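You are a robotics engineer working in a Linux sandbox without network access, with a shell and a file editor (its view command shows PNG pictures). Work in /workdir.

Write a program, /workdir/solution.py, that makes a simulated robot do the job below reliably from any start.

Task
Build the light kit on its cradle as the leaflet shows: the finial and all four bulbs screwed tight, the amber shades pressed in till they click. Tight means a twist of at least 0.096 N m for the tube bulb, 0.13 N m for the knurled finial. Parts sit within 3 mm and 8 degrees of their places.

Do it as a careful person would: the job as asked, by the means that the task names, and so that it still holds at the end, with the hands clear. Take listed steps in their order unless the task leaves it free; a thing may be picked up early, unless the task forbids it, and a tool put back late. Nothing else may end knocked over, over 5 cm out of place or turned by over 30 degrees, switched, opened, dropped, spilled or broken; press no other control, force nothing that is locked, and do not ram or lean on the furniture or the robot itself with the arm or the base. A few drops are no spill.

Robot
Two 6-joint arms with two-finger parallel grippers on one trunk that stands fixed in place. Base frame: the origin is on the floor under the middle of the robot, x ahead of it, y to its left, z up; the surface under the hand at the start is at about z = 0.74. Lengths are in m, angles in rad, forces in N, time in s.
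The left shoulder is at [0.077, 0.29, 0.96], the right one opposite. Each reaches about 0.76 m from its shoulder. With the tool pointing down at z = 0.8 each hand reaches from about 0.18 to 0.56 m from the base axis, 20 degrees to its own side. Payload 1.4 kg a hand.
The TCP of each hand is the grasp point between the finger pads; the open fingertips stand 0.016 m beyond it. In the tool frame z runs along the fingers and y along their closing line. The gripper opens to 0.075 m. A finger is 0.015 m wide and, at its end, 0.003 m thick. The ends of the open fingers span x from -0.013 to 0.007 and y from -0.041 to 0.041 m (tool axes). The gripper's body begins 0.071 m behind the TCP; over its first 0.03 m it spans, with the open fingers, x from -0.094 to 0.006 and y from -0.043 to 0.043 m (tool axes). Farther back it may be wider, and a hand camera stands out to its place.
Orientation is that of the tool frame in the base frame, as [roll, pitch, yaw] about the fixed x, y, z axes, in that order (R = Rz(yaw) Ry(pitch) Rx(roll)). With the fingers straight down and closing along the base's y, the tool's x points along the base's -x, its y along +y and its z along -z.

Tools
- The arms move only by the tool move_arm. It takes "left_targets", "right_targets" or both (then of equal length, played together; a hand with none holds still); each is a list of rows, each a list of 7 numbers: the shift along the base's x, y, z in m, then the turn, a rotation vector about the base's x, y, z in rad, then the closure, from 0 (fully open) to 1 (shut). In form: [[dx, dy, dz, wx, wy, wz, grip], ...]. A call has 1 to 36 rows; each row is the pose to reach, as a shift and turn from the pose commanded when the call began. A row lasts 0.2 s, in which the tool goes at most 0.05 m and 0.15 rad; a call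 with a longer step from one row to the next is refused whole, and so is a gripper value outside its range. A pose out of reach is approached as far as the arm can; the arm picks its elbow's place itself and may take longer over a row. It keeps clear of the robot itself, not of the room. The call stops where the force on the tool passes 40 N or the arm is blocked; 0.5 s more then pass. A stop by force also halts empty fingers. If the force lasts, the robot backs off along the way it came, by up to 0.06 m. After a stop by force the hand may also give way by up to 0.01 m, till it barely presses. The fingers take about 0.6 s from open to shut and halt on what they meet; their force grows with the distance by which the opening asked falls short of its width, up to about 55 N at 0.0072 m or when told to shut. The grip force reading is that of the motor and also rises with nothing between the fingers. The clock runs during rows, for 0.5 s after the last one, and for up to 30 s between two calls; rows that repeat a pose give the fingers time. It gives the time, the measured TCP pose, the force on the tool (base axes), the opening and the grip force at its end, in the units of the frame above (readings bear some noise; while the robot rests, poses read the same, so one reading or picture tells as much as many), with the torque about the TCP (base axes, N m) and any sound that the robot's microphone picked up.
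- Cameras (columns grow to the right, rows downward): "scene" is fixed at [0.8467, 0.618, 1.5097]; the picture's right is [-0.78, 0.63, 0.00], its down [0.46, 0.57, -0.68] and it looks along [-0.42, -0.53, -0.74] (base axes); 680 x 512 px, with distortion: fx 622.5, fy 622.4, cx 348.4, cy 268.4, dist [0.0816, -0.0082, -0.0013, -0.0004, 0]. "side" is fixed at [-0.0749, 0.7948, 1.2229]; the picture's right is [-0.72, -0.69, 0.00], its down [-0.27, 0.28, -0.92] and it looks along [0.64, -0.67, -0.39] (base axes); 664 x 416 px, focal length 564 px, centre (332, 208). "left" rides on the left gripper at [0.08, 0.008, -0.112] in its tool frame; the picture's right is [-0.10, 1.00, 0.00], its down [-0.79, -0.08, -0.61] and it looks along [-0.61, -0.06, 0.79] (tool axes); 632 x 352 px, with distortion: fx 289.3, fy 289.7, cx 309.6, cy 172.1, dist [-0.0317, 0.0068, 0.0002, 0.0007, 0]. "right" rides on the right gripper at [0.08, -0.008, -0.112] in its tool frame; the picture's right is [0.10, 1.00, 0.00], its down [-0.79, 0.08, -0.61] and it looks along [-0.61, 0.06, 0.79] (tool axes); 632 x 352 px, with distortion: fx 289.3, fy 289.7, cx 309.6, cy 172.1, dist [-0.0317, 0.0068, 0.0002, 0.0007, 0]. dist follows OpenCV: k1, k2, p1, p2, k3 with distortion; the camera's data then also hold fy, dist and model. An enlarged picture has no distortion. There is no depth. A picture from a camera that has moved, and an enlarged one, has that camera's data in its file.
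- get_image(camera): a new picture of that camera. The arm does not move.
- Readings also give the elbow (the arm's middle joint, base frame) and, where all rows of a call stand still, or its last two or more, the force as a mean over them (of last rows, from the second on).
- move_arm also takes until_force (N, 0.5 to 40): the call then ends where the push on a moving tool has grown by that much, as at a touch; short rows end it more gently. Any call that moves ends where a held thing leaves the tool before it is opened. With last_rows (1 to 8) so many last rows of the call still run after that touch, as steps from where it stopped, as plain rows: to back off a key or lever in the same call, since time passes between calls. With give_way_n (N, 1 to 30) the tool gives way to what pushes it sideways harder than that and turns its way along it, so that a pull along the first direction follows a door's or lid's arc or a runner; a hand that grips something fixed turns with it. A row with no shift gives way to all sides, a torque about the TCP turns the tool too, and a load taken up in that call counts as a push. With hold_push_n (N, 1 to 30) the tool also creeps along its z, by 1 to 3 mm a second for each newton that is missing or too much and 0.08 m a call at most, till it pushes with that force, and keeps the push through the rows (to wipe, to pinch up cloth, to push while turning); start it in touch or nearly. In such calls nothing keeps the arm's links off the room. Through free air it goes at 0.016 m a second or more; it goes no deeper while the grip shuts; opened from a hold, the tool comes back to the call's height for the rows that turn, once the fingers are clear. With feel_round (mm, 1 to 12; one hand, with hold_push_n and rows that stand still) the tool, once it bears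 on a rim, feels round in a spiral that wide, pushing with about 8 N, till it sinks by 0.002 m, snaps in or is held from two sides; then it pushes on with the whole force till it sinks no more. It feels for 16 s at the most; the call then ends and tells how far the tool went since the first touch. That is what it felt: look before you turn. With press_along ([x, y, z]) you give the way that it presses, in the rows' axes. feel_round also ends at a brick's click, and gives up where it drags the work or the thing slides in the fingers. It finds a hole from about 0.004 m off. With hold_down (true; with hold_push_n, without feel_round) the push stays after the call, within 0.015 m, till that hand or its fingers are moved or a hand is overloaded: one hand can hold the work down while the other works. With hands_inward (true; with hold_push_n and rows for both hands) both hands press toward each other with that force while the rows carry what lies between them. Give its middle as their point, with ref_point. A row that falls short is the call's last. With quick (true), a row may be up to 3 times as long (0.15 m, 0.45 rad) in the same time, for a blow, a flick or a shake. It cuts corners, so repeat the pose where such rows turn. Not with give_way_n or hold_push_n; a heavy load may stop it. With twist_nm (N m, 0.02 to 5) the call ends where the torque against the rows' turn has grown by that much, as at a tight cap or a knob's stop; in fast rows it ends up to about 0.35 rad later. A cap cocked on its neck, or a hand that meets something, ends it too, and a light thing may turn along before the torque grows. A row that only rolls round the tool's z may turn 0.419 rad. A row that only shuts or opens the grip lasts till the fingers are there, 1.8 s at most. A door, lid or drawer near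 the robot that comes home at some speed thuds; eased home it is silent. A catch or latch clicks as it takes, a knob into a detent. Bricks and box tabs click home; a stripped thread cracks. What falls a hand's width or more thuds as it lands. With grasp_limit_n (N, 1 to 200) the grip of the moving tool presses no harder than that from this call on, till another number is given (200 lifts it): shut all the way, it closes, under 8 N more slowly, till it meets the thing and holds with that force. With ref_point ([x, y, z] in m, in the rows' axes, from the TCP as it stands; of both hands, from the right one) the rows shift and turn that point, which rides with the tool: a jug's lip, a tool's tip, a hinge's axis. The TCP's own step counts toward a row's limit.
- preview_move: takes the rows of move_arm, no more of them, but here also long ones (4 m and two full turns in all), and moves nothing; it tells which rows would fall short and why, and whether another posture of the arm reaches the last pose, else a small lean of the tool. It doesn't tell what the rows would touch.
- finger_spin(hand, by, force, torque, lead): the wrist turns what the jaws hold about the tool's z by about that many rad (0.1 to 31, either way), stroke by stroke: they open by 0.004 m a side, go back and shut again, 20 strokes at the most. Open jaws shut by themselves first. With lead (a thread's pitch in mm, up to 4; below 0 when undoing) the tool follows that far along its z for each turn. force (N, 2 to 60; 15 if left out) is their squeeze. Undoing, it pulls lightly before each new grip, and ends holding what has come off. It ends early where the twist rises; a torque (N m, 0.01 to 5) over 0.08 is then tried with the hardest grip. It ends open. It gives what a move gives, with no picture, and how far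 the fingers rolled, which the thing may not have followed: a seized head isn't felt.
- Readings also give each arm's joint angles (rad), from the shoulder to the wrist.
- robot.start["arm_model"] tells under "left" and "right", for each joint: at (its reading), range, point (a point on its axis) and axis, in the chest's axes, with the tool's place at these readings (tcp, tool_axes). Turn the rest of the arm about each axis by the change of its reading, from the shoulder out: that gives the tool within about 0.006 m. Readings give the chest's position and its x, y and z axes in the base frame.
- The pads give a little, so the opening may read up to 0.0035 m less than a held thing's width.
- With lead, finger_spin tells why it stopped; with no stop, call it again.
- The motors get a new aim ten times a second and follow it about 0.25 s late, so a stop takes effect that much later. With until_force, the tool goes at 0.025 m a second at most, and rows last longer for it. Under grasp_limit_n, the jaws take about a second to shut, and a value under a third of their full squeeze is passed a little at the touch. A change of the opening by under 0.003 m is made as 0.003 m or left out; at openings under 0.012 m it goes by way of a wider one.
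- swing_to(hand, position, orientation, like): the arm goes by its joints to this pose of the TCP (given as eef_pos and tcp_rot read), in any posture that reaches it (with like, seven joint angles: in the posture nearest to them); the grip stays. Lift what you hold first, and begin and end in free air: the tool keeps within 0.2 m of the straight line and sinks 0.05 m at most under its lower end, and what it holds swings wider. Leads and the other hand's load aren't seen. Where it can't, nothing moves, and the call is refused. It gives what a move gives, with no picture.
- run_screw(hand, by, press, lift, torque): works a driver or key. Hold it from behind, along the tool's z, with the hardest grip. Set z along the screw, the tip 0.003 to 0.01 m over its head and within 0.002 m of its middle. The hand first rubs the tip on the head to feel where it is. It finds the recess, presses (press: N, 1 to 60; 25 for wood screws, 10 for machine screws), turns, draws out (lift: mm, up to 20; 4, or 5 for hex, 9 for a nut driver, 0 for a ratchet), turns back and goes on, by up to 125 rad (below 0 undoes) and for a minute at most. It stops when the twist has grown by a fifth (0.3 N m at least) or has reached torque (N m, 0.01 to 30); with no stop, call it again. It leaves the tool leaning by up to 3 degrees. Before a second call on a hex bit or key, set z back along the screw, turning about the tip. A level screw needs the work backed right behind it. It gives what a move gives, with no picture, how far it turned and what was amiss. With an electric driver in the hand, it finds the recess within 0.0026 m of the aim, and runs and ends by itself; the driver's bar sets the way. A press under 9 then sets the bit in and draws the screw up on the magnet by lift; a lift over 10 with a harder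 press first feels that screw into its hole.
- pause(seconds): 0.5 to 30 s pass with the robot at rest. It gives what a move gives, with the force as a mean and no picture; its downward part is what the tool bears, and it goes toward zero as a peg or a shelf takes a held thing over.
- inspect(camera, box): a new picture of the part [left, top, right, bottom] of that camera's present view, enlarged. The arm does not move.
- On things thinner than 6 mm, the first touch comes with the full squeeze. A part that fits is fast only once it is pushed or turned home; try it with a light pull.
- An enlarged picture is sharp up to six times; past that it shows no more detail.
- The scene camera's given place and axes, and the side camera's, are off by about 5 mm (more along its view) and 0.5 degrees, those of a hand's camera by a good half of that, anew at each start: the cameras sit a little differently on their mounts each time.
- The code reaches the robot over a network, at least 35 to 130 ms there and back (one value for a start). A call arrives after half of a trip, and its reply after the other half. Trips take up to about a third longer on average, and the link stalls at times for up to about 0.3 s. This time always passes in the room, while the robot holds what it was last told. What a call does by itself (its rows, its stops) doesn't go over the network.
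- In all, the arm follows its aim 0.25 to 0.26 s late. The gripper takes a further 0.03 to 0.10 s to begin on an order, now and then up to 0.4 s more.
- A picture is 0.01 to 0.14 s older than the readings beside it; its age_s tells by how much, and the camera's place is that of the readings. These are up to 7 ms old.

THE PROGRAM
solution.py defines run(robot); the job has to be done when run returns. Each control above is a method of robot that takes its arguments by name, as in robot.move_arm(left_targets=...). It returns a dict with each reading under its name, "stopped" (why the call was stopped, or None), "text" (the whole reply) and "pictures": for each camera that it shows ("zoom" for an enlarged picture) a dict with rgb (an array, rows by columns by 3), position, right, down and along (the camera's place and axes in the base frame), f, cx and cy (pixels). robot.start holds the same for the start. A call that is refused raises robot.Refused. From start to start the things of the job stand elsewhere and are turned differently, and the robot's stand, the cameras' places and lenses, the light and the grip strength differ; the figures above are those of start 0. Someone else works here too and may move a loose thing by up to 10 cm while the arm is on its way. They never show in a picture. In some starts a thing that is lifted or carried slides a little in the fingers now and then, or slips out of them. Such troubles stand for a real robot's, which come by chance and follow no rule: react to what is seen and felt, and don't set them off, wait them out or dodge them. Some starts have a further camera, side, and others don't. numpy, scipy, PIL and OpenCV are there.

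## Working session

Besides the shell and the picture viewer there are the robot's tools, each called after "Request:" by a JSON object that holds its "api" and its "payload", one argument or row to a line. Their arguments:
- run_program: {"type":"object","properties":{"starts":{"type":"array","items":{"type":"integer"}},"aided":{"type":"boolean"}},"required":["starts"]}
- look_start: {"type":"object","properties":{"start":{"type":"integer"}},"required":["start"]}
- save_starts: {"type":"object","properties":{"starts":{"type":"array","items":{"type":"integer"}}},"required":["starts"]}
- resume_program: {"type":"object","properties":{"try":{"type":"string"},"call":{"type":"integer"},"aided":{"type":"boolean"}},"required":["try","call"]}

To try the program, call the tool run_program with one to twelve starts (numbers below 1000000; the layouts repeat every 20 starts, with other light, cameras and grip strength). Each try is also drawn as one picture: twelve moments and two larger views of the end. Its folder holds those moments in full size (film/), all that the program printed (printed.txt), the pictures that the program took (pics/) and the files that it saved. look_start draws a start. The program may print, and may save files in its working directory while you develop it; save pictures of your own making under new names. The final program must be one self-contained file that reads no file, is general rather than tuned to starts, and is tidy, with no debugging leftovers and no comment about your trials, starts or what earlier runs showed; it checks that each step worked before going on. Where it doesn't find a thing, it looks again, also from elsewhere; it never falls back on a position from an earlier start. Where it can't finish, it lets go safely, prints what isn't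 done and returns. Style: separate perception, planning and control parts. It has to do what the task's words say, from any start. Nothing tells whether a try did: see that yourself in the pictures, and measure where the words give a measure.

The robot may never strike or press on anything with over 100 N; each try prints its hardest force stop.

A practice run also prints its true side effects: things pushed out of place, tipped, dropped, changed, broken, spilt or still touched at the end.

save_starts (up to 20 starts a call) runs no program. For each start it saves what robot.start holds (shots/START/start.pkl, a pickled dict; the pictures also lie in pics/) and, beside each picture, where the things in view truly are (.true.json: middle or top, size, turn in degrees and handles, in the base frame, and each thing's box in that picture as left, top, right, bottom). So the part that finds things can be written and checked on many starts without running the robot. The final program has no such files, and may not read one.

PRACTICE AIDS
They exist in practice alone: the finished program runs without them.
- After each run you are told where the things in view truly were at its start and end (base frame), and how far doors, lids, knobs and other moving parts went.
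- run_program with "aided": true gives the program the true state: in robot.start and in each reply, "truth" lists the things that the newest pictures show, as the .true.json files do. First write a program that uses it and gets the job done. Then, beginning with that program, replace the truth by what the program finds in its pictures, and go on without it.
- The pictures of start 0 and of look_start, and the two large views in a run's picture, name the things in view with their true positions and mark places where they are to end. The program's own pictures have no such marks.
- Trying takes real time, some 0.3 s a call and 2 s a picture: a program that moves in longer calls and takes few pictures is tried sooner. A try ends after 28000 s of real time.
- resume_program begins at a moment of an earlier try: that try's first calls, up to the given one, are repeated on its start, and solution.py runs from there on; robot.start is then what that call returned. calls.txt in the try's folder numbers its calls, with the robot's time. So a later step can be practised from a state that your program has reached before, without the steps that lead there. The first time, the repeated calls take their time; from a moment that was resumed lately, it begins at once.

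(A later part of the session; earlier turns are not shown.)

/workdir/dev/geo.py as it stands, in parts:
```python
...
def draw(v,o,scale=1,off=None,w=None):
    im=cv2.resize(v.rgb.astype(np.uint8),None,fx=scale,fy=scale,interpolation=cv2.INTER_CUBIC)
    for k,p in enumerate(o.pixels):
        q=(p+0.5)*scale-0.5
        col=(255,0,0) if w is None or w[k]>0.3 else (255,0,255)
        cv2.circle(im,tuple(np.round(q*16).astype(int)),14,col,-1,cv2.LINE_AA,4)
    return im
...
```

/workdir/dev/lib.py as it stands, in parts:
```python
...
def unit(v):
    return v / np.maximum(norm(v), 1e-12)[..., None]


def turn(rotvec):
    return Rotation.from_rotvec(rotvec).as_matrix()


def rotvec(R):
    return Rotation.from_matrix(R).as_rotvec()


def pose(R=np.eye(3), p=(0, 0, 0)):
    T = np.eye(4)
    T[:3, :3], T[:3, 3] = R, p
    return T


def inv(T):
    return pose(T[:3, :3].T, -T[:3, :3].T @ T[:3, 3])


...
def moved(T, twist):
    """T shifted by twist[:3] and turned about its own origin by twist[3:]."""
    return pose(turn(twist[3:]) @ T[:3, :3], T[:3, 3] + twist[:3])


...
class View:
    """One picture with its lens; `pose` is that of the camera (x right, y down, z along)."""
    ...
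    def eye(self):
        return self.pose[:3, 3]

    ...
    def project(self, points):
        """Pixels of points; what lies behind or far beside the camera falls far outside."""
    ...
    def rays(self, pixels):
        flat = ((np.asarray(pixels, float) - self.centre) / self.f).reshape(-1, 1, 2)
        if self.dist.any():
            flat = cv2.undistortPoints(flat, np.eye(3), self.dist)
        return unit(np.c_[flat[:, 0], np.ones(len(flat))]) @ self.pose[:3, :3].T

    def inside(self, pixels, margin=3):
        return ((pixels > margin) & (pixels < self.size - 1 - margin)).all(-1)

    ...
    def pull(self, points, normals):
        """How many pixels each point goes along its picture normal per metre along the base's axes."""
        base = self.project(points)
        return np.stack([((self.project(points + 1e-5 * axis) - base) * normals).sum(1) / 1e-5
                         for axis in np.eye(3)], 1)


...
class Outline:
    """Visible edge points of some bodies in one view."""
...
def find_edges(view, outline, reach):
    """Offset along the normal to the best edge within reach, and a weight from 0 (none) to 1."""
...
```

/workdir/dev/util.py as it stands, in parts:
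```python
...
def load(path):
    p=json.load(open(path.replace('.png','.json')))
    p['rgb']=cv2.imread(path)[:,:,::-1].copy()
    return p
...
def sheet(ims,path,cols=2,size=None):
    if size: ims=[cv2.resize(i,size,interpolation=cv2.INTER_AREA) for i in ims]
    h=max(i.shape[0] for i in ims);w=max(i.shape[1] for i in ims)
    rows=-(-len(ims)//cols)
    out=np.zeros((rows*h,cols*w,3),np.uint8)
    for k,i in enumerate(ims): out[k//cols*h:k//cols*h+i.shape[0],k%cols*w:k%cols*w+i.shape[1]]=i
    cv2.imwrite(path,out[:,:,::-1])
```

View /workdir/tmp/a.png

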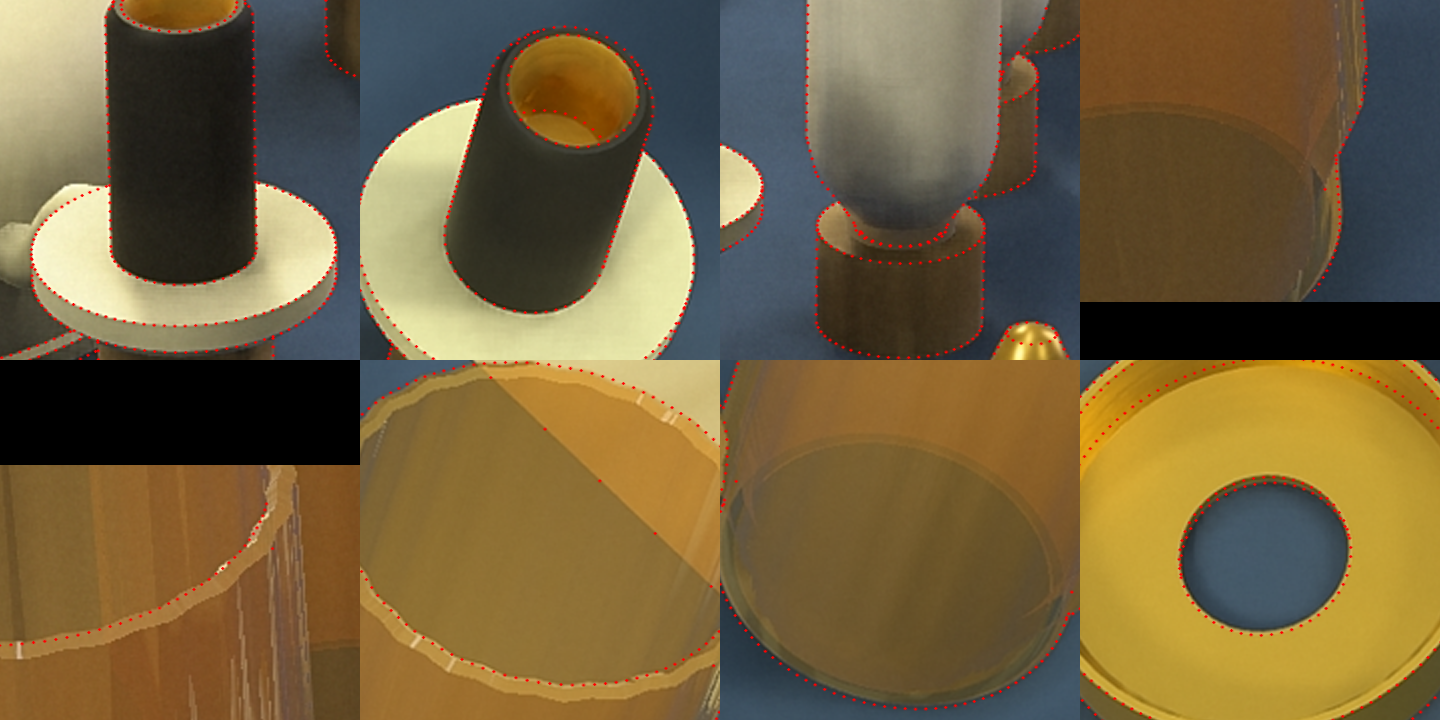

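```bash
cd /workdir; cat > dev/fing0.py <<'EOF'
from geo import *
def toolpose(r,h): return pose(Rotation.from_euler('xyz',r[h+'_tcp_rot']).as_matrix(),r[h+'_eef_pos'])
if __name__=='__main__':
  for h in ('left','right'):
    M=[]
    for s in range(20):
        d=pickle.load(open(f'/workdir/shots/{s}/start.pkl','rb')); v=View(d['pictures'][h]); T=inv(toolpose(d,h))@v.pose
        M.append(np.r_[T[:3,3]*1000,rotvec(T[:3,:3])*100,v.f,v.centre,v.size])
    print(h,np.mean(M,0),np.std(M,0))
  L=pickle.load(open('/workdir/runs/005_start1/log.pkl','rb'))
  ims=[]
  for l in [l for l in L if l['tag']=='fingerfull'][4::3]:
    h=l['hand']; v=View(l['pic']); v.pose=inv(toolpose(l['read'],h))@v.pose; w=l['read'][h+'_grip_width']
    m=(v.smooth.max(2)<85).astype(np.uint8)
    n,lab=cv2.connectedComponents(m); m=(lab==lab[340,320]).astype(np.uint8)
    c=max(cv2.findContours(m,cv2.RETR_EXTERNAL,cv2.CHAIN_APPROX_NONE)[0],key=len); c=cv2.approxPolyDP(c,1.2,True)[:,0]
    print(w)
    for u in c:
        if u[1]>345: continue
        r=v.rays([u])[0]; X=v.eye+r*(0.006-v.eye[0])/r[0]; Y=v.eye+r*(np.sign(X[1])*w/2-v.eye[1])/r[1]
        print(u,'on x=6:',X*1000,' on inner:',Y*1000)
    ims.append(v.rgb.astype(np.uint8))
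  sheet(ims,'/workdir/tmp/a.png',2)
EOF
python3 dev/fing0.py
```

```text
left [  80.07    7.73 -111.88  -49.62  -54.73  160.08  289.3   289.7   309.1   171.6   632.    352.  ] [0.49 0.64 0.25 0.1  0.12 0.1  0.   0.   0.   0.   0.   0.  ]
right [  80.09   -7.76 -111.61  -53.3   -48.37  141.5   289.3   289.7   309.1   171.6   632.    352.  ] [0.47 0.19 0.39 0.12 0.11 0.12 0.   0.   0.   0.   0.   0.  ]
0.075
[ 92 278] on x=6: [  6.   -59.34 -69.21]  on inner: [ 37.64 -37.5  -87.34]
[ 92 280] on x=6: [  6.   -59.01 -69.78]  on inner: [ 37.37 -37.5  -87.51]
[164 284] on x=6: [  6.   -40.01 -69.54]  on inner: [ 11.84 -37.5  -72.86]
[166 288] on x=6: [  6.   -39.06 -70.64]  on inner: [  9.74 -37.5  -72.72]
[177 294] on x=6: [  6.   -35.64 -72.11]  on inner: [  1.01 -37.5  -69.45]
[193 294] on x=6: [  6.   -31.56 -71.84]  on inner: [-12.74 -37.5  -61.76]
[195 296] on x=6: [  6.   -30.88 -72.35]  on inner: [-15.5  -37.5  -60.94]
[195 302] on x=6: [  6.   -30.39 -73.97]  on inner: [-17.58 -37.5  -61.96]
[192 306] on x=6: [  6.   -30.82 -75.06]  on inner: [-15.74 -37.5  -64.31]
[158 304] on x=6: [  6.   -39.4  -75.09]  on inner: [ 10.51 -37.5  -77.31]
[155 306] on x=6: [  6.   -39.93 -75.65]  on inner: [ 11.66 -37.5  -78.4 ]
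[148 291] on x=6: [  6.   -43.32 -71.8 ]  on inner: [ 18.25 -37.5  -78.39]
[143 290] on x=6: [  6.   -44.7  -71.62]  on inner: [ 20.59 -37.5  -79.5 ]
[154 311] on x=6: [  6.   -39.67 -76.92]  on inner: [ 11.08 -37.5  -79.31]
[154 316] on x=6: [  6.   -39.17 -78.14]  on inner: [  9.97 -37.5  -79.94]
[151 320] on x=6: [  6.   -39.48 -79.14]  on inner: [ 10.68 -37.5  -81.2 ]
[151 327] on x=6: [  6.   -38.81 -80.77]  on inner: [  9.16 -37.5  -82.09]
[147 338] on x=6: [  6.   -38.7  -83.27]  on inner: [  8.9  -37.5  -84.38]
[155 339] on x=6: [  6.   -36.81 -83.39]  on inner: [  4.21 -37.5  -82.7 ]
[157 341] on x=6: [  6.   -36.18 -83.79]  on inner: [  2.53 -37.5  -82.48]
[444 342] on x=6: [  6.    33.59 -81.12]  on inner: [ -1.02  37.5  -78.23]
[442 340] on x=6: [  6.    33.23 -80.65]  on inner: [ -1.72  37.5  -77.42]
[436 340] on x=6: [  6.    31.63 -80.7 ]  on inner: [ -5.06  37.5  -76.07]
[431 320] on x=6: [  6.    32.   -75.64]  on inner: [ -4.26  37.5  -70.65]
[435 319] on x=6: [  6.    33.22 -75.33]  on inner: [ -1.74  37.5  -71.53]
[434 316] on x=6: [  6.    33.22 -74.52]  on inner: [ -1.75  37.5  -70.63]
[438 315] on x=6: [  6.    34.46 -74.2 ]  on inner: [  0.66  37.5  -71.5 ]
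[441 307] on x=6: [  6.    36.15 -71.9 ]  on inner: [  3.72  37.5  -70.67]
[443 310] on x=6: [  6.    36.42 -72.74]  on inner: [  4.19  37.5  -71.78]
[446 306] on x=6: [  6.    37.74 -71.54]  on inner: [  6.39  37.5  -71.75]
[444 302] on x=6: [  6.    37.59 -70.38]  on inner: [  6.14  37.5  -70.46]
[451 298] on x=6: [  6.    40.17 -69.08]  on inner: [ 10.14  37.5  -71.46]
[453 290] on x=6: [  6.    41.8  -66.53]  on inner: [ 12.44  37.5  -70.45]
[459 290] on x=6: [  6.    43.69 -66.44]  on inner: [ 14.93  37.5  -71.89]
[458 285] on x=6: [  6.    44.06 -64.81]  on inner: [ 15.39  37.5  -70.74]
[463 287] on x=6: [  6.    45.38 -65.39]  on inner: [ 17.01  37.5  -72.26]
[464 285] on x=6: [  6.    45.99 -64.71]  on inner: [ 17.72  37.5  -72.14]
[462 283] on x=6: [  6.    45.63 -64.07]  on inner: [ 17.31  37.5  -71.33]
[464 281] on x=6: [  6.    46.58 -63.35]  on inner: [ 18.4   37.5  -71.44]
[502 281] on x=6: [  6.    59.25 -62.72]  on inner: [ 30.11  37.5  -78.64]
[498 269] on x=6: [  6.    60.24 -58.41]  on inner: [ 30.85  37.5  -76.25]
[406 178] on x=6: [  6.    41.56 -14.24]  on inner: [ 12.11  37.5  -22.25]
[385 147] on x=6: [ 6.   37.27  9.83]  on inner: [ 5.63 37.5  10.44]
[383 147] on x=6: [ 6.   36.22  9.67]  on inner: [ 3.84 37.5  13.2 ]
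[387 163] on x=6: [ 6.   35.3  -4.02]  on inner: [ 2.2  37.5   1.48]
[385 166] on x=6: [ 6.   33.82 -6.53]  on inner: [-0.56 37.5   2.75]
[387 165] on x=6: [ 6.   34.95 -5.62]  on inner: [ 1.57 37.5   0.71]
[389 168] on x=6: [ 6.   35.39 -7.83]  on inner: [ 2.38 37.5  -2.77]
[385 173] on x=6: [  6.    32.7  -11.83]  on inner: [-2.79 37.5  -0.02]
[386 179] on x=6: [  6.    32.25 -16.05]  on inner: [-3.72 37.5  -3.54]
[383 182] on x=6: [  6.    30.49 -18.26]  on inner: [-7.6  37.5  -1.17]
[385 184] on x=6: [  6.    31.09 -19.5 ]  on inner: [-6.23 37.5  -4.32]
[382 188] on x=6: [  6.    29.25 -22.25]  on inner: [-10.52  37.5   -2.37]
[384 194] on x=6: [  6.    29.34 -25.89]  on inner: [-10.31  37.5   -7.06]
[381 195] on x=6: [  6.    27.96 -26.63]  on inner: [-13.79  37.5   -3.98]
[379 201] on x=6: [  6.    26.45 -30.23]  on inner: [-17.93  37.5   -4.  ]
[382 206] on x=6: [  6.    27.11 -32.91]  on inner: [-16.1   37.5   -9.49]
[378 210] on x=6: [  6.    25.11 -35.23]  on inner: [-21.93  37.5   -6.49]
[379 313] on x=6: [  6.    18.03 -74.33]  on inner: [-49.84  37.5  -46.16]
[377 315] on x=6: [  6.    17.38 -74.89]  on inner: [-53.18  37.5  -45.49]
[300 312] on x=6: [  6.    -3.09 -75.06]  on inner: [ 535.39  -37.5  -336.84]
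[298 310] on x=6: [  6.    -3.63 -74.55]  on inner: [ 592.18  -37.5  -368.38]
[300 286] on x=6: [  6.    -3.28 -67.69]  on inner: [ 553.66  -37.5  -392.66]
[299 283] on x=6: [  6.    -3.58 -66.79]  on inner: [ 586.97  -37.5  -418.57]
[292 278] on x=6: [  6.    -5.63 -65.35]  on inner: [1037.25  -37.5  -709.72]
[220 273] on x=6: [  6.   -26.05 -65.15]  on inner: [-41.06 -37.5  -35.62]
[218 268] on x=6: [  6.   -26.99 -63.6 ]  on inner: [-35.07 -37.5  -36.97]
[226 264] on x=6: [  6.   -25.04 -62.11]  on inner: [-48.24 -37.5  -25.86]
[220 261] on x=6: [  6.   -26.98 -61.24]  on inner: [-35.12 -37.5  -33.28]
[223 231] on x=6: [  6.   -28.71 -50.01]  on inner: [-25.52 -37.5  -23.82]
[225 228] on x=6: [  6.   -28.36 -48.71]  on inner: [-27.32 -37.5  -20.44]
[227 206] on x=6: [  6.   -29.94 -38.68]  on inner: [-19.59 -37.5  -13.53]
[233 181] on x=6: [  6.   -30.68 -24.91]  on inner: [-16.33 -37.5    1.16]
[259 179] on x=6: [  6.   -20.87 -22.48]  on inner: [-89.69 -37.5   92.37]
[265 176] on x=6: [  6.   -18.75 -20.3 ]  on inner: [-123.1   -37.5   138.44]
[271 179] on x=6: [  6.   -16.15 -21.91]  on inner: [-187.47  -37.5   211.81]
[272 177] on x=6: [  6.   -15.89 -20.6 ]  on inner: [-196.44  -37.5   227.52]
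[270 173] on x=6: [  6.   -16.96 -18.1 ]  on inner: [-163.37  -37.5   195.15]
[245 175] on x=6: [  6.   -26.76 -20.65]  on inner: [-36.51 -37.5   31.42]
[236 178] on x=6: [  6.   -29.91 -22.96]  on inner: [-19.75 -37.5    7.78]
[233 175] on x=6: [  6.   -31.45 -21.23]  on inner: [-13.18 -37.5    2.11]
[232 165] on x=6: [  6.   -33.22 -14.73]  on inner: [ -6.62 -37.5    1.73]
[234 146] on x=6: [  6.   -35.34  -0.39]  on inner: [  0.12 -37.5    8.41]
[232 134] on x=6: [  6.   -38.42   9.89]  on inner: [  8.26 -37.5    6.19]
[202 168] on x=6: [  6.   -44.62 -18.29]  on inner: [ 20.46 -37.5  -36.47]
[176 186] on x=6: [  6.   -50.8  -30.27]  on inner: [ 29.11 -37.5  -55.6 ]
[141 190] on x=6: [  6.   -62.15 -33.83]  on inner: [ 39.87 -37.5  -69.32]
[136 193] on x=6: [  6.   -63.14 -35.57]  on inner: [ 40.6  -37.5  -71.02]
[136 198] on x=6: [  6.   -61.98 -38.06]  on inner: [ 39.74 -37.5  -71.5 ]
[143 199] on x=6: [  6.   -59.44 -38.29]  on inner: [ 37.73 -37.5  -69.64]
[148 197] on x=6: [  6.   -58.2  -37.12]  on inner: [ 36.67 -37.5  -67.91]
[155 201] on x=6: [  6.   -55.03 -38.83]  on inner: [ 33.73 -37.5  -66.03]
[143 214] on x=6: [  6.   -56.35 -45.23]  on inner: [ 35.   -37.5  -71.18]
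[130 223] on x=6: [  6.   -58.62 -49.45]  on inner: [ 37.04 -37.5  -75.47]
[115 242] on x=6: [  6.   -59.42 -57.14]  on inner: [ 37.71 -37.5  -80.45]
0.0
[433 340] on x=6: [  6.    30.94 -80.64]  on inner: [  65.45    0.   -105.49]
[433 332] on x=6: [  6.    31.61 -78.67]  on inner: [  65.71    0.   -105.2 ]
[431 329] on x=6: [  6.    31.32 -77.92]  on inner: [  65.6     0.   -105.01]
[436 319] on x=6: [  6.    33.62 -75.23]  on inner: [  66.42    0.   -104.87]
[429 299] on x=6: [  6.    33.52 -69.59]  on inner: [  66.39    0.   -103.79]
[425 296] on x=6: [  6.    32.61 -68.74]  on inner: [  66.07    0.   -103.44]
[422 287] on x=6: [  6.    32.59 -65.94]  on inner: [  66.06    0.   -102.9 ]
[417 284] on x=6: [  6.    31.34 -65.05]  on inner: [  65.6     0.   -102.43]
[387 283] on x=6: [  6.    22.23 -65.22]  on inner: [ 61.08   0.   -99.64]
[384 281] on x=6: [  6.    21.45 -64.62]  on inner: [ 60.57   0.   -99.16]
[385 273] on x=6: [  6.    22.31 -61.91]  on inner: [ 61.14   0.   -98.82]
[383 269] on x=6: [  6.    21.96 -60.56]  on inner: [ 60.91   0.   -98.31]
[383 261] on x=6: [  6.    22.54 -57.66]  on inner: [ 61.29   0.   -97.82]
[379 253] on x=6: [  6.    21.83 -54.71]  on inner: [ 60.82   0.   -96.7 ]
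[325 177] on x=6: [  6.     5.91 -17.93]  on inner: [ 38.02   0.   -58.26]
[311 141] on x=6: [6.   0.12 9.46]  on inner: [7.17 0.   7.56]
[307 141] on x=6: [ 6.   -1.84  9.14]  on inner: [-16.88   0.    46.27]
[295 172] on x=6: [  6.    -6.68 -16.16]  on inner: [-421.75    0.    532.8 ]
[279 188] on x=6: [  6.   -12.46 -27.01]  on inner: [ 207.15    0.   -255.86]
[272 201] on x=6: [  6.   -14.39 -34.49]  on inner: [ 169.67    0.   -204.27]
[249 228] on x=6: [  6.   -20.58 -48.  ]  on inner: [ 126.38    0.   -151.04]
[246 235] on x=6: [  6.   -21.05 -50.98]  on inner: [ 124.74    0.   -147.87]
[242 238] on x=6: [  6.   -22.09 -52.29]  on inner: [ 121.51    0.   -144.52]
[233 264] on x=6: [  6.   -22.95 -61.95]  on inner: [ 119.18    0.   -137.64]
[225 297] on x=6: [  6.   -22.99 -72.11]  on inner: [ 119.1     0.   -132.33]
[221 300] on x=6: [  6.   -23.83 -72.99]  on inner: [ 117.06    0.   -130.81]
[157 304] on x=6: [  6.   -39.54 -75.1 ]  on inner: [  98.95    0.   -120.86]
[154 306] on x=6: [  6.   -40.07 -75.66]  on inner: [  98.65    0.   -120.58]
[143 307] on x=6: [  6.   -42.63 -76.09]  on inner: [  97.31    0.   -119.83]
[127 306] on x=6: [  6.   -46.61 -76.1 ]  on inner: [  95.59    0.   -119.  ]
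[  0 255] on x=6: [  6.   -87.52 -64.3 ]  on inner: [  87.85    0.   -116.46]
[  0 259] on x=6: [  6.   -86.51 -65.53]  on inner: [  87.94    0.   -116.4 ]
[  6 260] on x=6: [  6.   -84.74 -65.71]  on inner: [  88.11    0.   -116.49]
[ 19 267] on x=6: [  6.   -79.82 -67.53]  on inner: [  88.63    0.   -116.61]
[ 26 268] on x=6: [  6.   -77.84 -67.68]  on inner: [  88.86    0.   -116.73]
[ 47 279] on x=6: [  6.   -70.33 -70.4 ]  on inner: [  89.87    0.   -116.98]
[ 49 278] on x=6: [  6.   -70.03 -70.08]  on inner: [  89.91    0.   -117.05]
[ 56 281] on x=6: [  6.   -67.72 -70.78]  on inner: [  90.27    0.   -117.16]
[ 64 287] on x=6: [  6.   -64.68 -72.27]  on inner: [  90.8     0.   -117.24]
[ 70 289] on x=6: [  6.   -62.87 -72.7 ]  on inner: [  91.13    0.   -117.36]
[ 74 288] on x=6: [  6.   -62.06 -72.35]  on inner: [  91.29    0.   -117.49]
[ 85 294] on x=6: [  6.   -58.41 -73.75]  on inner: [  92.07    0.   -117.69]
[ 90 301] on x=6: [  6.   -56.15 -75.46]  on inner: [  92.61    0.   -117.68]
[ 89 303] on x=6: [  6.   -56.1  -75.98]  on inner: [  92.62    0.   -117.6 ]
[ 95 305] on x=6: [  6.   -54.39 -76.38]  on inner: [  93.07    0.   -117.75]
[ 92 308] on x=6: [  6.   -54.68 -77.17]  on inner: [  92.99    0.   -117.58]
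[ 93 311] on x=6: [  6.   -54.03 -77.88]  on inner: [  93.17    0.   -117.54]
[ 90 313] on x=6: [  6.   -54.46 -78.41]  on inner: [  93.05    0.   -117.4 ]
[ 88 312] on x=6: [  6.   -55.06 -78.2 ]  on inner: [  92.89    0.   -117.36]
[ 93 316] on x=6: [  6.   -53.36 -79.07]  on inner: [  93.35    0.   -117.42]
[ 92 318] on x=6: [  6.   -53.32 -79.55]  on inner: [  93.36    0.   -117.34]
[ 94 325] on x=6: [  6.   -51.96 -81.12]  on inner: [  93.76    0.   -117.24]
[ 90 327] on x=6: [  6.   -52.61 -81.63]  on inner: [  93.57    0.   -117.07]
[ 89 331] on x=6: [  6.   -52.32 -82.52]  on inner: [  93.65    0.   -116.95]
[ 87 331] on x=6: [  6.   -52.77 -82.55]  on inner: [  93.52    0.   -116.89]
[ 84 335] on x=6: [  6.   -52.93 -83.45]  on inner: [  93.48    0.   -116.71]
[ 84 337] on x=6: [  6.   -52.68 -83.88]  on inner: [  93.55    0.   -116.67]
[ 87 338] on x=6: [  6.   -51.9  -84.05]  on inner: [  93.78    0.   -116.72]
[ 84 343] on x=6: [  6.   -51.94 -85.13]  on inner: [  93.77    0.   -116.53]
[ 79 339] on x=6: [  6.   -53.52 -84.36]  on inner: [  93.31    0.   -116.49]
[ 80 344] on x=6: [  6.   -52.68 -85.38]  on inner: [  93.55    0.   -116.4 ]
[ 82 344] on x=6: [  6.   -52.25 -85.36]  on inner: [  93.67    0.   -116.45]
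[142 341] on x=6: [  6.   -39.43 -83.97]  on inner: [  99.01    0.   -118.69]
[144 338] on x=6: [  6.   -39.26 -83.3 ]  on inner: [  99.11    0.   -118.9 ]
[155 339] on x=6: [  6.   -36.7  -83.38]  on inner: [ 100.77    0.   -119.51]
[157 341] on x=6: [  6.   -36.08 -83.78]  on inner: [ 101.21    0.   -119.56]
```

View /workdir/tmp/a.png

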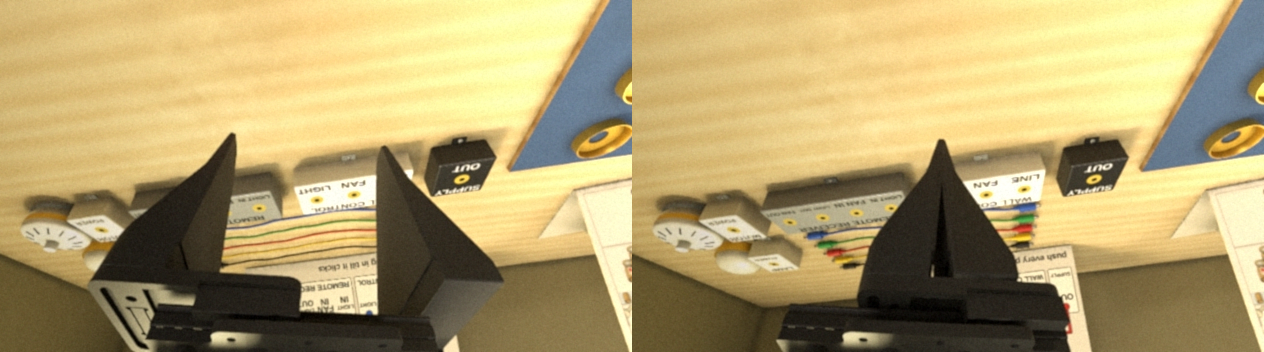

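```bash
cd /workdir; cat > dev/fing.py <<'EOF'
from fing0 import *
from scipy.optimize import least_squares
# segments: (x,t,z) pairs, and which side is outside
V=np.array([[3,2.2,12],[5.5,5,-13],  [6,7.5,-21],[6,20,-51], [-7,0,12],[-45,1.5,-21], [1.5,0.2,16],[1.5,1.2,16]],float)*MM
INSIDE=np.array([[0,2,-10],[0,5,-30],[0,4,-20],[0,2,0]])*MM
CNT=[12,14,16,3]
groups=[]
for s in (0,1,4):
    L=pickle.load(open(f'/workdir/runs/005_start{s}/log.pkl','rb'))
    for h in ('left','right'):
        g=[]
        for l in L:
            if l['hand']==h and l['tag'].startswith('finger'):
                v=View(l['pic']); v.pose=inv(toolpose(l['read'],h))@v.pose; g.append((v,l['read'][h+'_grip_width']))
        mean=g[0][0].pose.copy()
        for v,_ in g: v.pose=mean
        groups.append((s,h,mean,g))
nom={h:[m for s,hh,m,g in groups if hh==h][0] for h in ('left','right')}
for s in range(20):
    if s in (0,1,4): continue
    d=pickle.load(open(f'/workdir/shots/{s}/start.pkl','rb'))
    for h in ('left','right'):
        v=View(d['pictures'][h]); v.pose=nom[h]; groups.append((s,h,nom[h],[(v,d[h+'_grip_width'])]))
for s,h,m,g in groups[:6]: print(s,h,m[:3,3]*1000,rotvec(m[:3,:3])*100)
def samples(V,w):
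    P=[];T=[];I=[];K=[]
    for sg in (-1,1):
        f=lambda p: p*(1,sg,1)+(0,sg*w/2,0)
        for k in range(4):
            if k==2 and w<0.04: continue
            a,b=f(V[2*k]),f(V[2*k+1]); u=np.linspace(0,1,CNT[k])[:,None]
            P.append(a+u*(b-a)); T.append(np.tile(unit(b-a),(CNT[k],1))); I.append(np.tile(f(INSIDE[k]),(CNT[k],1))); K.append(np.c_[2*k+0*u,u,sg+0*u])
    return np.vstack(P),np.vstack(T),np.vstack(I),np.vstack(K)
def outl(v,V,w):
    P,T,I,K=samples(V,w); u=v.project(P); n=unit(v.project(P+1e-4*T)-u)[:,::-1]*(1,-1)
    n*=np.sign(((u-v.project(I))*n).sum(1))[:,None]
    o=Outline(np.zeros(len(P),int),P,u,n,np.full((len(P),3),60.),np.ones(len(P),bool)); k=v.inside(u)
    return o[k],K[k]
X=np.zeros((len(groups),6)); V0=V.copy()
for it,reach in enumerate([12,12,8,8,6,5,4,3,3,3]):
    n=24+X.size; H=np.zeros((n,n)); g=np.zeros(n); rr=[]
    for gi,(s,h,m,vs) in enumerate(groups):
        for v,w in vs:
            v.pose=moved(m,X[gi]); o,K=outl(v,V,w); rch=int(reach*(2 if v.f[0]>400 else 1))
            off,wt=find_edges(v,o,rch); wt=wt/(1+(off/(rch/4))**2)*4
            if v.f[0]<400: wt=wt*(K[:,0]!=6)*0.3
            G=v.pull(o.points,o.normals); J=np.zeros((len(o),n))
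            J[:,24+6*gi:30+6*gi]=-np.c_[G,np.cross(o.points-v.eye,G)]
            Gs=G*np.c_[K[:,2]*0+1,K[:,2],K[:,2]*0+1]
            for j in range(len(o)):
                k=int(K[j,0]); J[j,3*k:3*k+3]=Gs[j]*(1-K[j,1]); J[j,3*k+3:3*k+6]=Gs[j]*K[j,1]
            H+=J.T@(J*wt[:,None]); g+=J.T@(wt*off); rr.append((v.f[0]>400,np.sqrt((wt*off**2).sum()/wt.sum())))
    sig=np.r_[np.full(24,2e-3 if it>1 else 1e-5),np.tile([2.5e-3]*3+[0.005]*3,len(groups))]
    H+=np.diag(sig**-2); g-=np.r_[(V-V0).ravel(),X.ravel()]/sig**2
    d=np.linalg.solve(H,g); V+=d[:24].reshape(-1,3); X+=d[24:].reshape(-1,6)
rr=np.array(rr); print('rms zoom',rr[rr[:,0]>0,1].mean(),'full',rr[rr[:,0]==0,1].mean())
print(V*1000)
for gi in range(6): print(groups[gi][:2],X[gi,:3]*1000,X[gi,3:]/DEG)
print('std',X[:,:3].std(0)*1000,X[:,3:].std(0)/DEG, 'mean',X[0::2].mean(0)*1000,X[1::2].mean(0)*1000)
ims=[draw(v,outl(v,V,w)[0]) for v,w in (groups[0][3][0],groups[0][3][1],groups[3][3][6],groups[12][3][0])]
sheet(ims,'/workdir/tmp/a.png',2)
EOF
python3 dev/fing.py
```

```text
0 left [  80.2     7.3  -112.24] [-49.72 -54.46 160.17]
0 right [  80.33   -7.91 -111.48] [-53.2  -48.22 141.41]
1 left [  80.05    7.47 -111.94] [-49.5  -54.74 160.  ]
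1 right [  80.48   -7.93 -111.89] [-53.19 -48.46 141.51]
4 left [  79.7     8.54 -112.05] [-49.73 -54.83 160.12]
4 right [  78.35   -7.73 -110.08] [-53.33 -48.36 141.62]
rms zoom 1.1738549862059313 full 0.37779907854884515
[[  6.74   1.93  11.97]
 [  6.87   6.19 -12.79]
 [  7.47   8.49 -20.57]
 [  8.33  20.43 -50.76]
 [ -7.7   -0.46  12.6 ]
 [-40.8    0.88 -24.74]
 [  1.24   0.26  15.76]
 [  1.43   1.04  16.11]]
(0, 'left') [-3.14  1.12  2.37] [-0.28  0.26 -0.23]
(0, 'right') [ 0.83  2.07 -0.09] [0.39 0.4  0.08]
(1, 'left') [-0.77  1.39 -3.2 ] [-0.45  0.26 -0.15]
(1, 'right') [ 0.69  1.35 -0.5 ] [0.14 0.3  0.25]
(4, 'left') [ 2.73 -2.07 -4.9 ] [-0.37  0.3   0.19]
(4, 'right') [ 4.45  0.05 -7.97] [ 0.22  0.3  -0.02]
std [2.74 1.54 2.55] [0.18 0.17 0.09] mean [-0.54  0.36  0.53 -1.63  0.19 -0.7 ] [-0.4   0.12 -0.34  1.21 -0.42  0.49]
```

View /workdir/tmp/a.png

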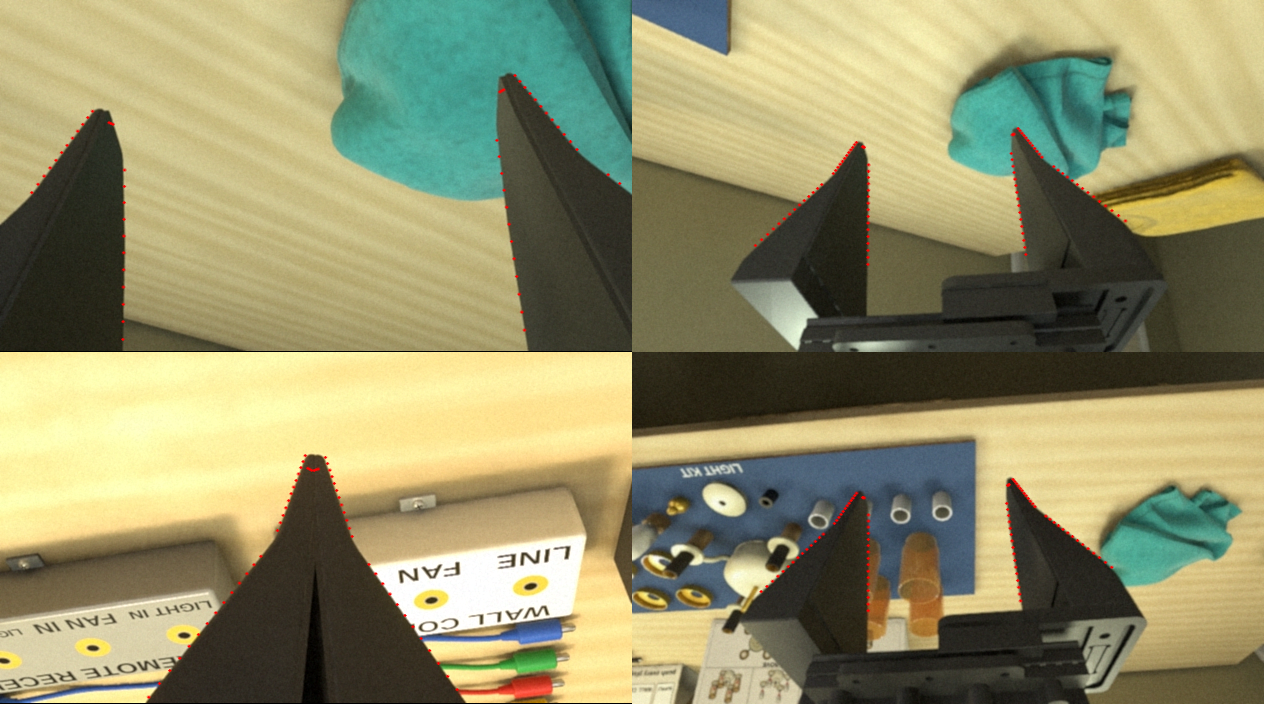

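```bash
cd /workdir; python3 - <<'EOF'
s=open('dev/fing.py').read()
s=s.replace("[1.5,0.2,16],[1.5,1.2,16]]","[6.5,0.3,13.3],[6.5,1.1,13.3]]").replace("[3,2.2,12],[5.5,5,-13],  [6,7.5,-21],[6,20,-51], [-7,0,12],[-45,1.5,-21]","[6.7,2.4,10],[6.8,6.2,-12.8],[7.4,8.5,-20.6],[8.3,20.4,-50.8],[-7.7,-0.4,12.6],[-40.8,0.9,-24.7]")
s=s.replace("groups=[]\n","""groups=[]
nom={}
for h in ('left','right'):
    M=[]
    for s in (0,1,4):
        for l in pickle.load(open(f'/workdir/runs/005_start{s}/log.pkl','rb')):
            if l['hand']==h and l['tag']=='finger' and l['read'][h+'_grip_width']<0.06:
                T=inv(toolpose(l['read'],h))@View(l['pic']).pose; M.append(np.r_[T[:3,3],rotvec(T[:3,:3])])
    m=np.median(M,0); nom[h]=pose(turn(m[3:]),m[:3]); print(h,m*1000,np.std(M,0)*1000)
""",1)
s=s.replace("l['tag'].startswith('finger')","l['tag'].startswith('finger') and l['read'][h+'_grip_width']>0.005").replace("mean=g[0][0].pose.copy()","mean=nom[h]")
s=s.replace("nom={h:[m for s,hh,m,g in groups if hh==h][0] for h in ('left','right')}\n","").replace("for s,h,m,g in groups[:6]: print(s,h,m[:3,3]*1000,rotvec(m[:3,:3])*100)\n","")
s=s.replace("groups[3][3][6]","groups[3][3][4]")+"pickle.dump((nom,{g[:2]:moved(g[2],x) for g,x in zip(groups,X)}),open('/workdir/tmp/mounts.pkl','wb'))\n"
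open('dev/fing.py','w').write(s)
EOF
python3 dev/fing.py
```

```text
left [  80.14    7.46 -111.82 -496.54 -546.6  1601.35] [0.33 0.63 0.11 1.57 1.83 0.57]
right [  80.34   -7.84 -111.58 -532.36 -482.69 1414.61] [1.03 0.09 0.87 1.36 1.68 0.81]
rms zoom 0.39917055056991657 full 0.24494353553269077
[[  5.62   3.67  10.23]
 [  5.7    7.82 -12.51]
 [  5.88  10.79 -19.62]
 [  5.67  23.49 -49.46]
 [ -7.8   -0.28  12.7 ]
 [-41.36   1.31 -24.17]
 [  6.51   0.87  13.7 ]
 [  6.65   2.43  14.34]]
(0, 'left') [-1.38  2.12  2.53] [-0.08 -0.17  0.  ]
(0, 'right') [2.75 1.27 0.77] [ 0.14 -0.1  -0.03]
(1, 'left') [ 0.85  2.64 -2.79] [-0.06 -0.17  0.09]
(1, 'right') [ 2.75  0.47 -0.05] [-0.03 -0.28  0.19]
(4, 'left') [ 4.02 -0.15 -4.63] [-0.08 -0.18  0.32]
(4, 'right') [ 4.05 -0.9  -5.87] [-0.1  -0.11 -0.12]
std [2.82 1.68 2.28] [0.13 0.13 0.1 ] mean [ 0.26  0.88 -0.05  0.44  0.42 -0.18] [ 0.27 -0.33 -0.34 -1.58 -0.36  0.67]
```

```bash
cd /workdir; cat > dev/t.py <<'EOF'
from fing0 import *
for h in ('left','right'):
  for s in (0,1,4):
    M=[]
    for l in pickle.load(open(f'/workdir/runs/005_start{s}/log.pkl','rb')):
        if l['hand']==h and l['cam']==h:
            T=inv(toolpose(l['read'],h))@View(l['pic']).pose; M.append(np.r_[T[:3,3],rotvec(T[:3,:3])])
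    print(h,s,np.median(M,0)*1000,np.std(M,0)*1000)
EOF
cd dev; python3 t.py
```

```text
left 0 [  79.8     7.14 -111.77 -496.17 -544.59 1600.81] [0.39 0.23 0.28 1.1  0.8  0.9 ]
left 1 [  79.86    7.36 -111.67 -495.07 -548.54 1600.29] [0.33 0.19 0.2  1.09 1.29 0.6 ]
left 4 [  80.      8.54 -112.05 -497.45 -547.74 1601.68] [0.4  0.25 0.2  0.64 0.79 0.69]
right 0 [  80.34   -7.74 -111.58 -533.2  -481.69 1414.63] [0.22 0.21 0.15 1.09 1.13 0.74]
right 1 [  80.42   -7.84 -111.66 -531.96 -484.57 1414.43] [0.13 0.13 0.18 0.58 0.91 0.56]
right 4 [  78.38   -7.96 -109.98 -534.23 -484.03 1415.45] [0.23 0.2  0.12 0.94 0.93 0.56]
```

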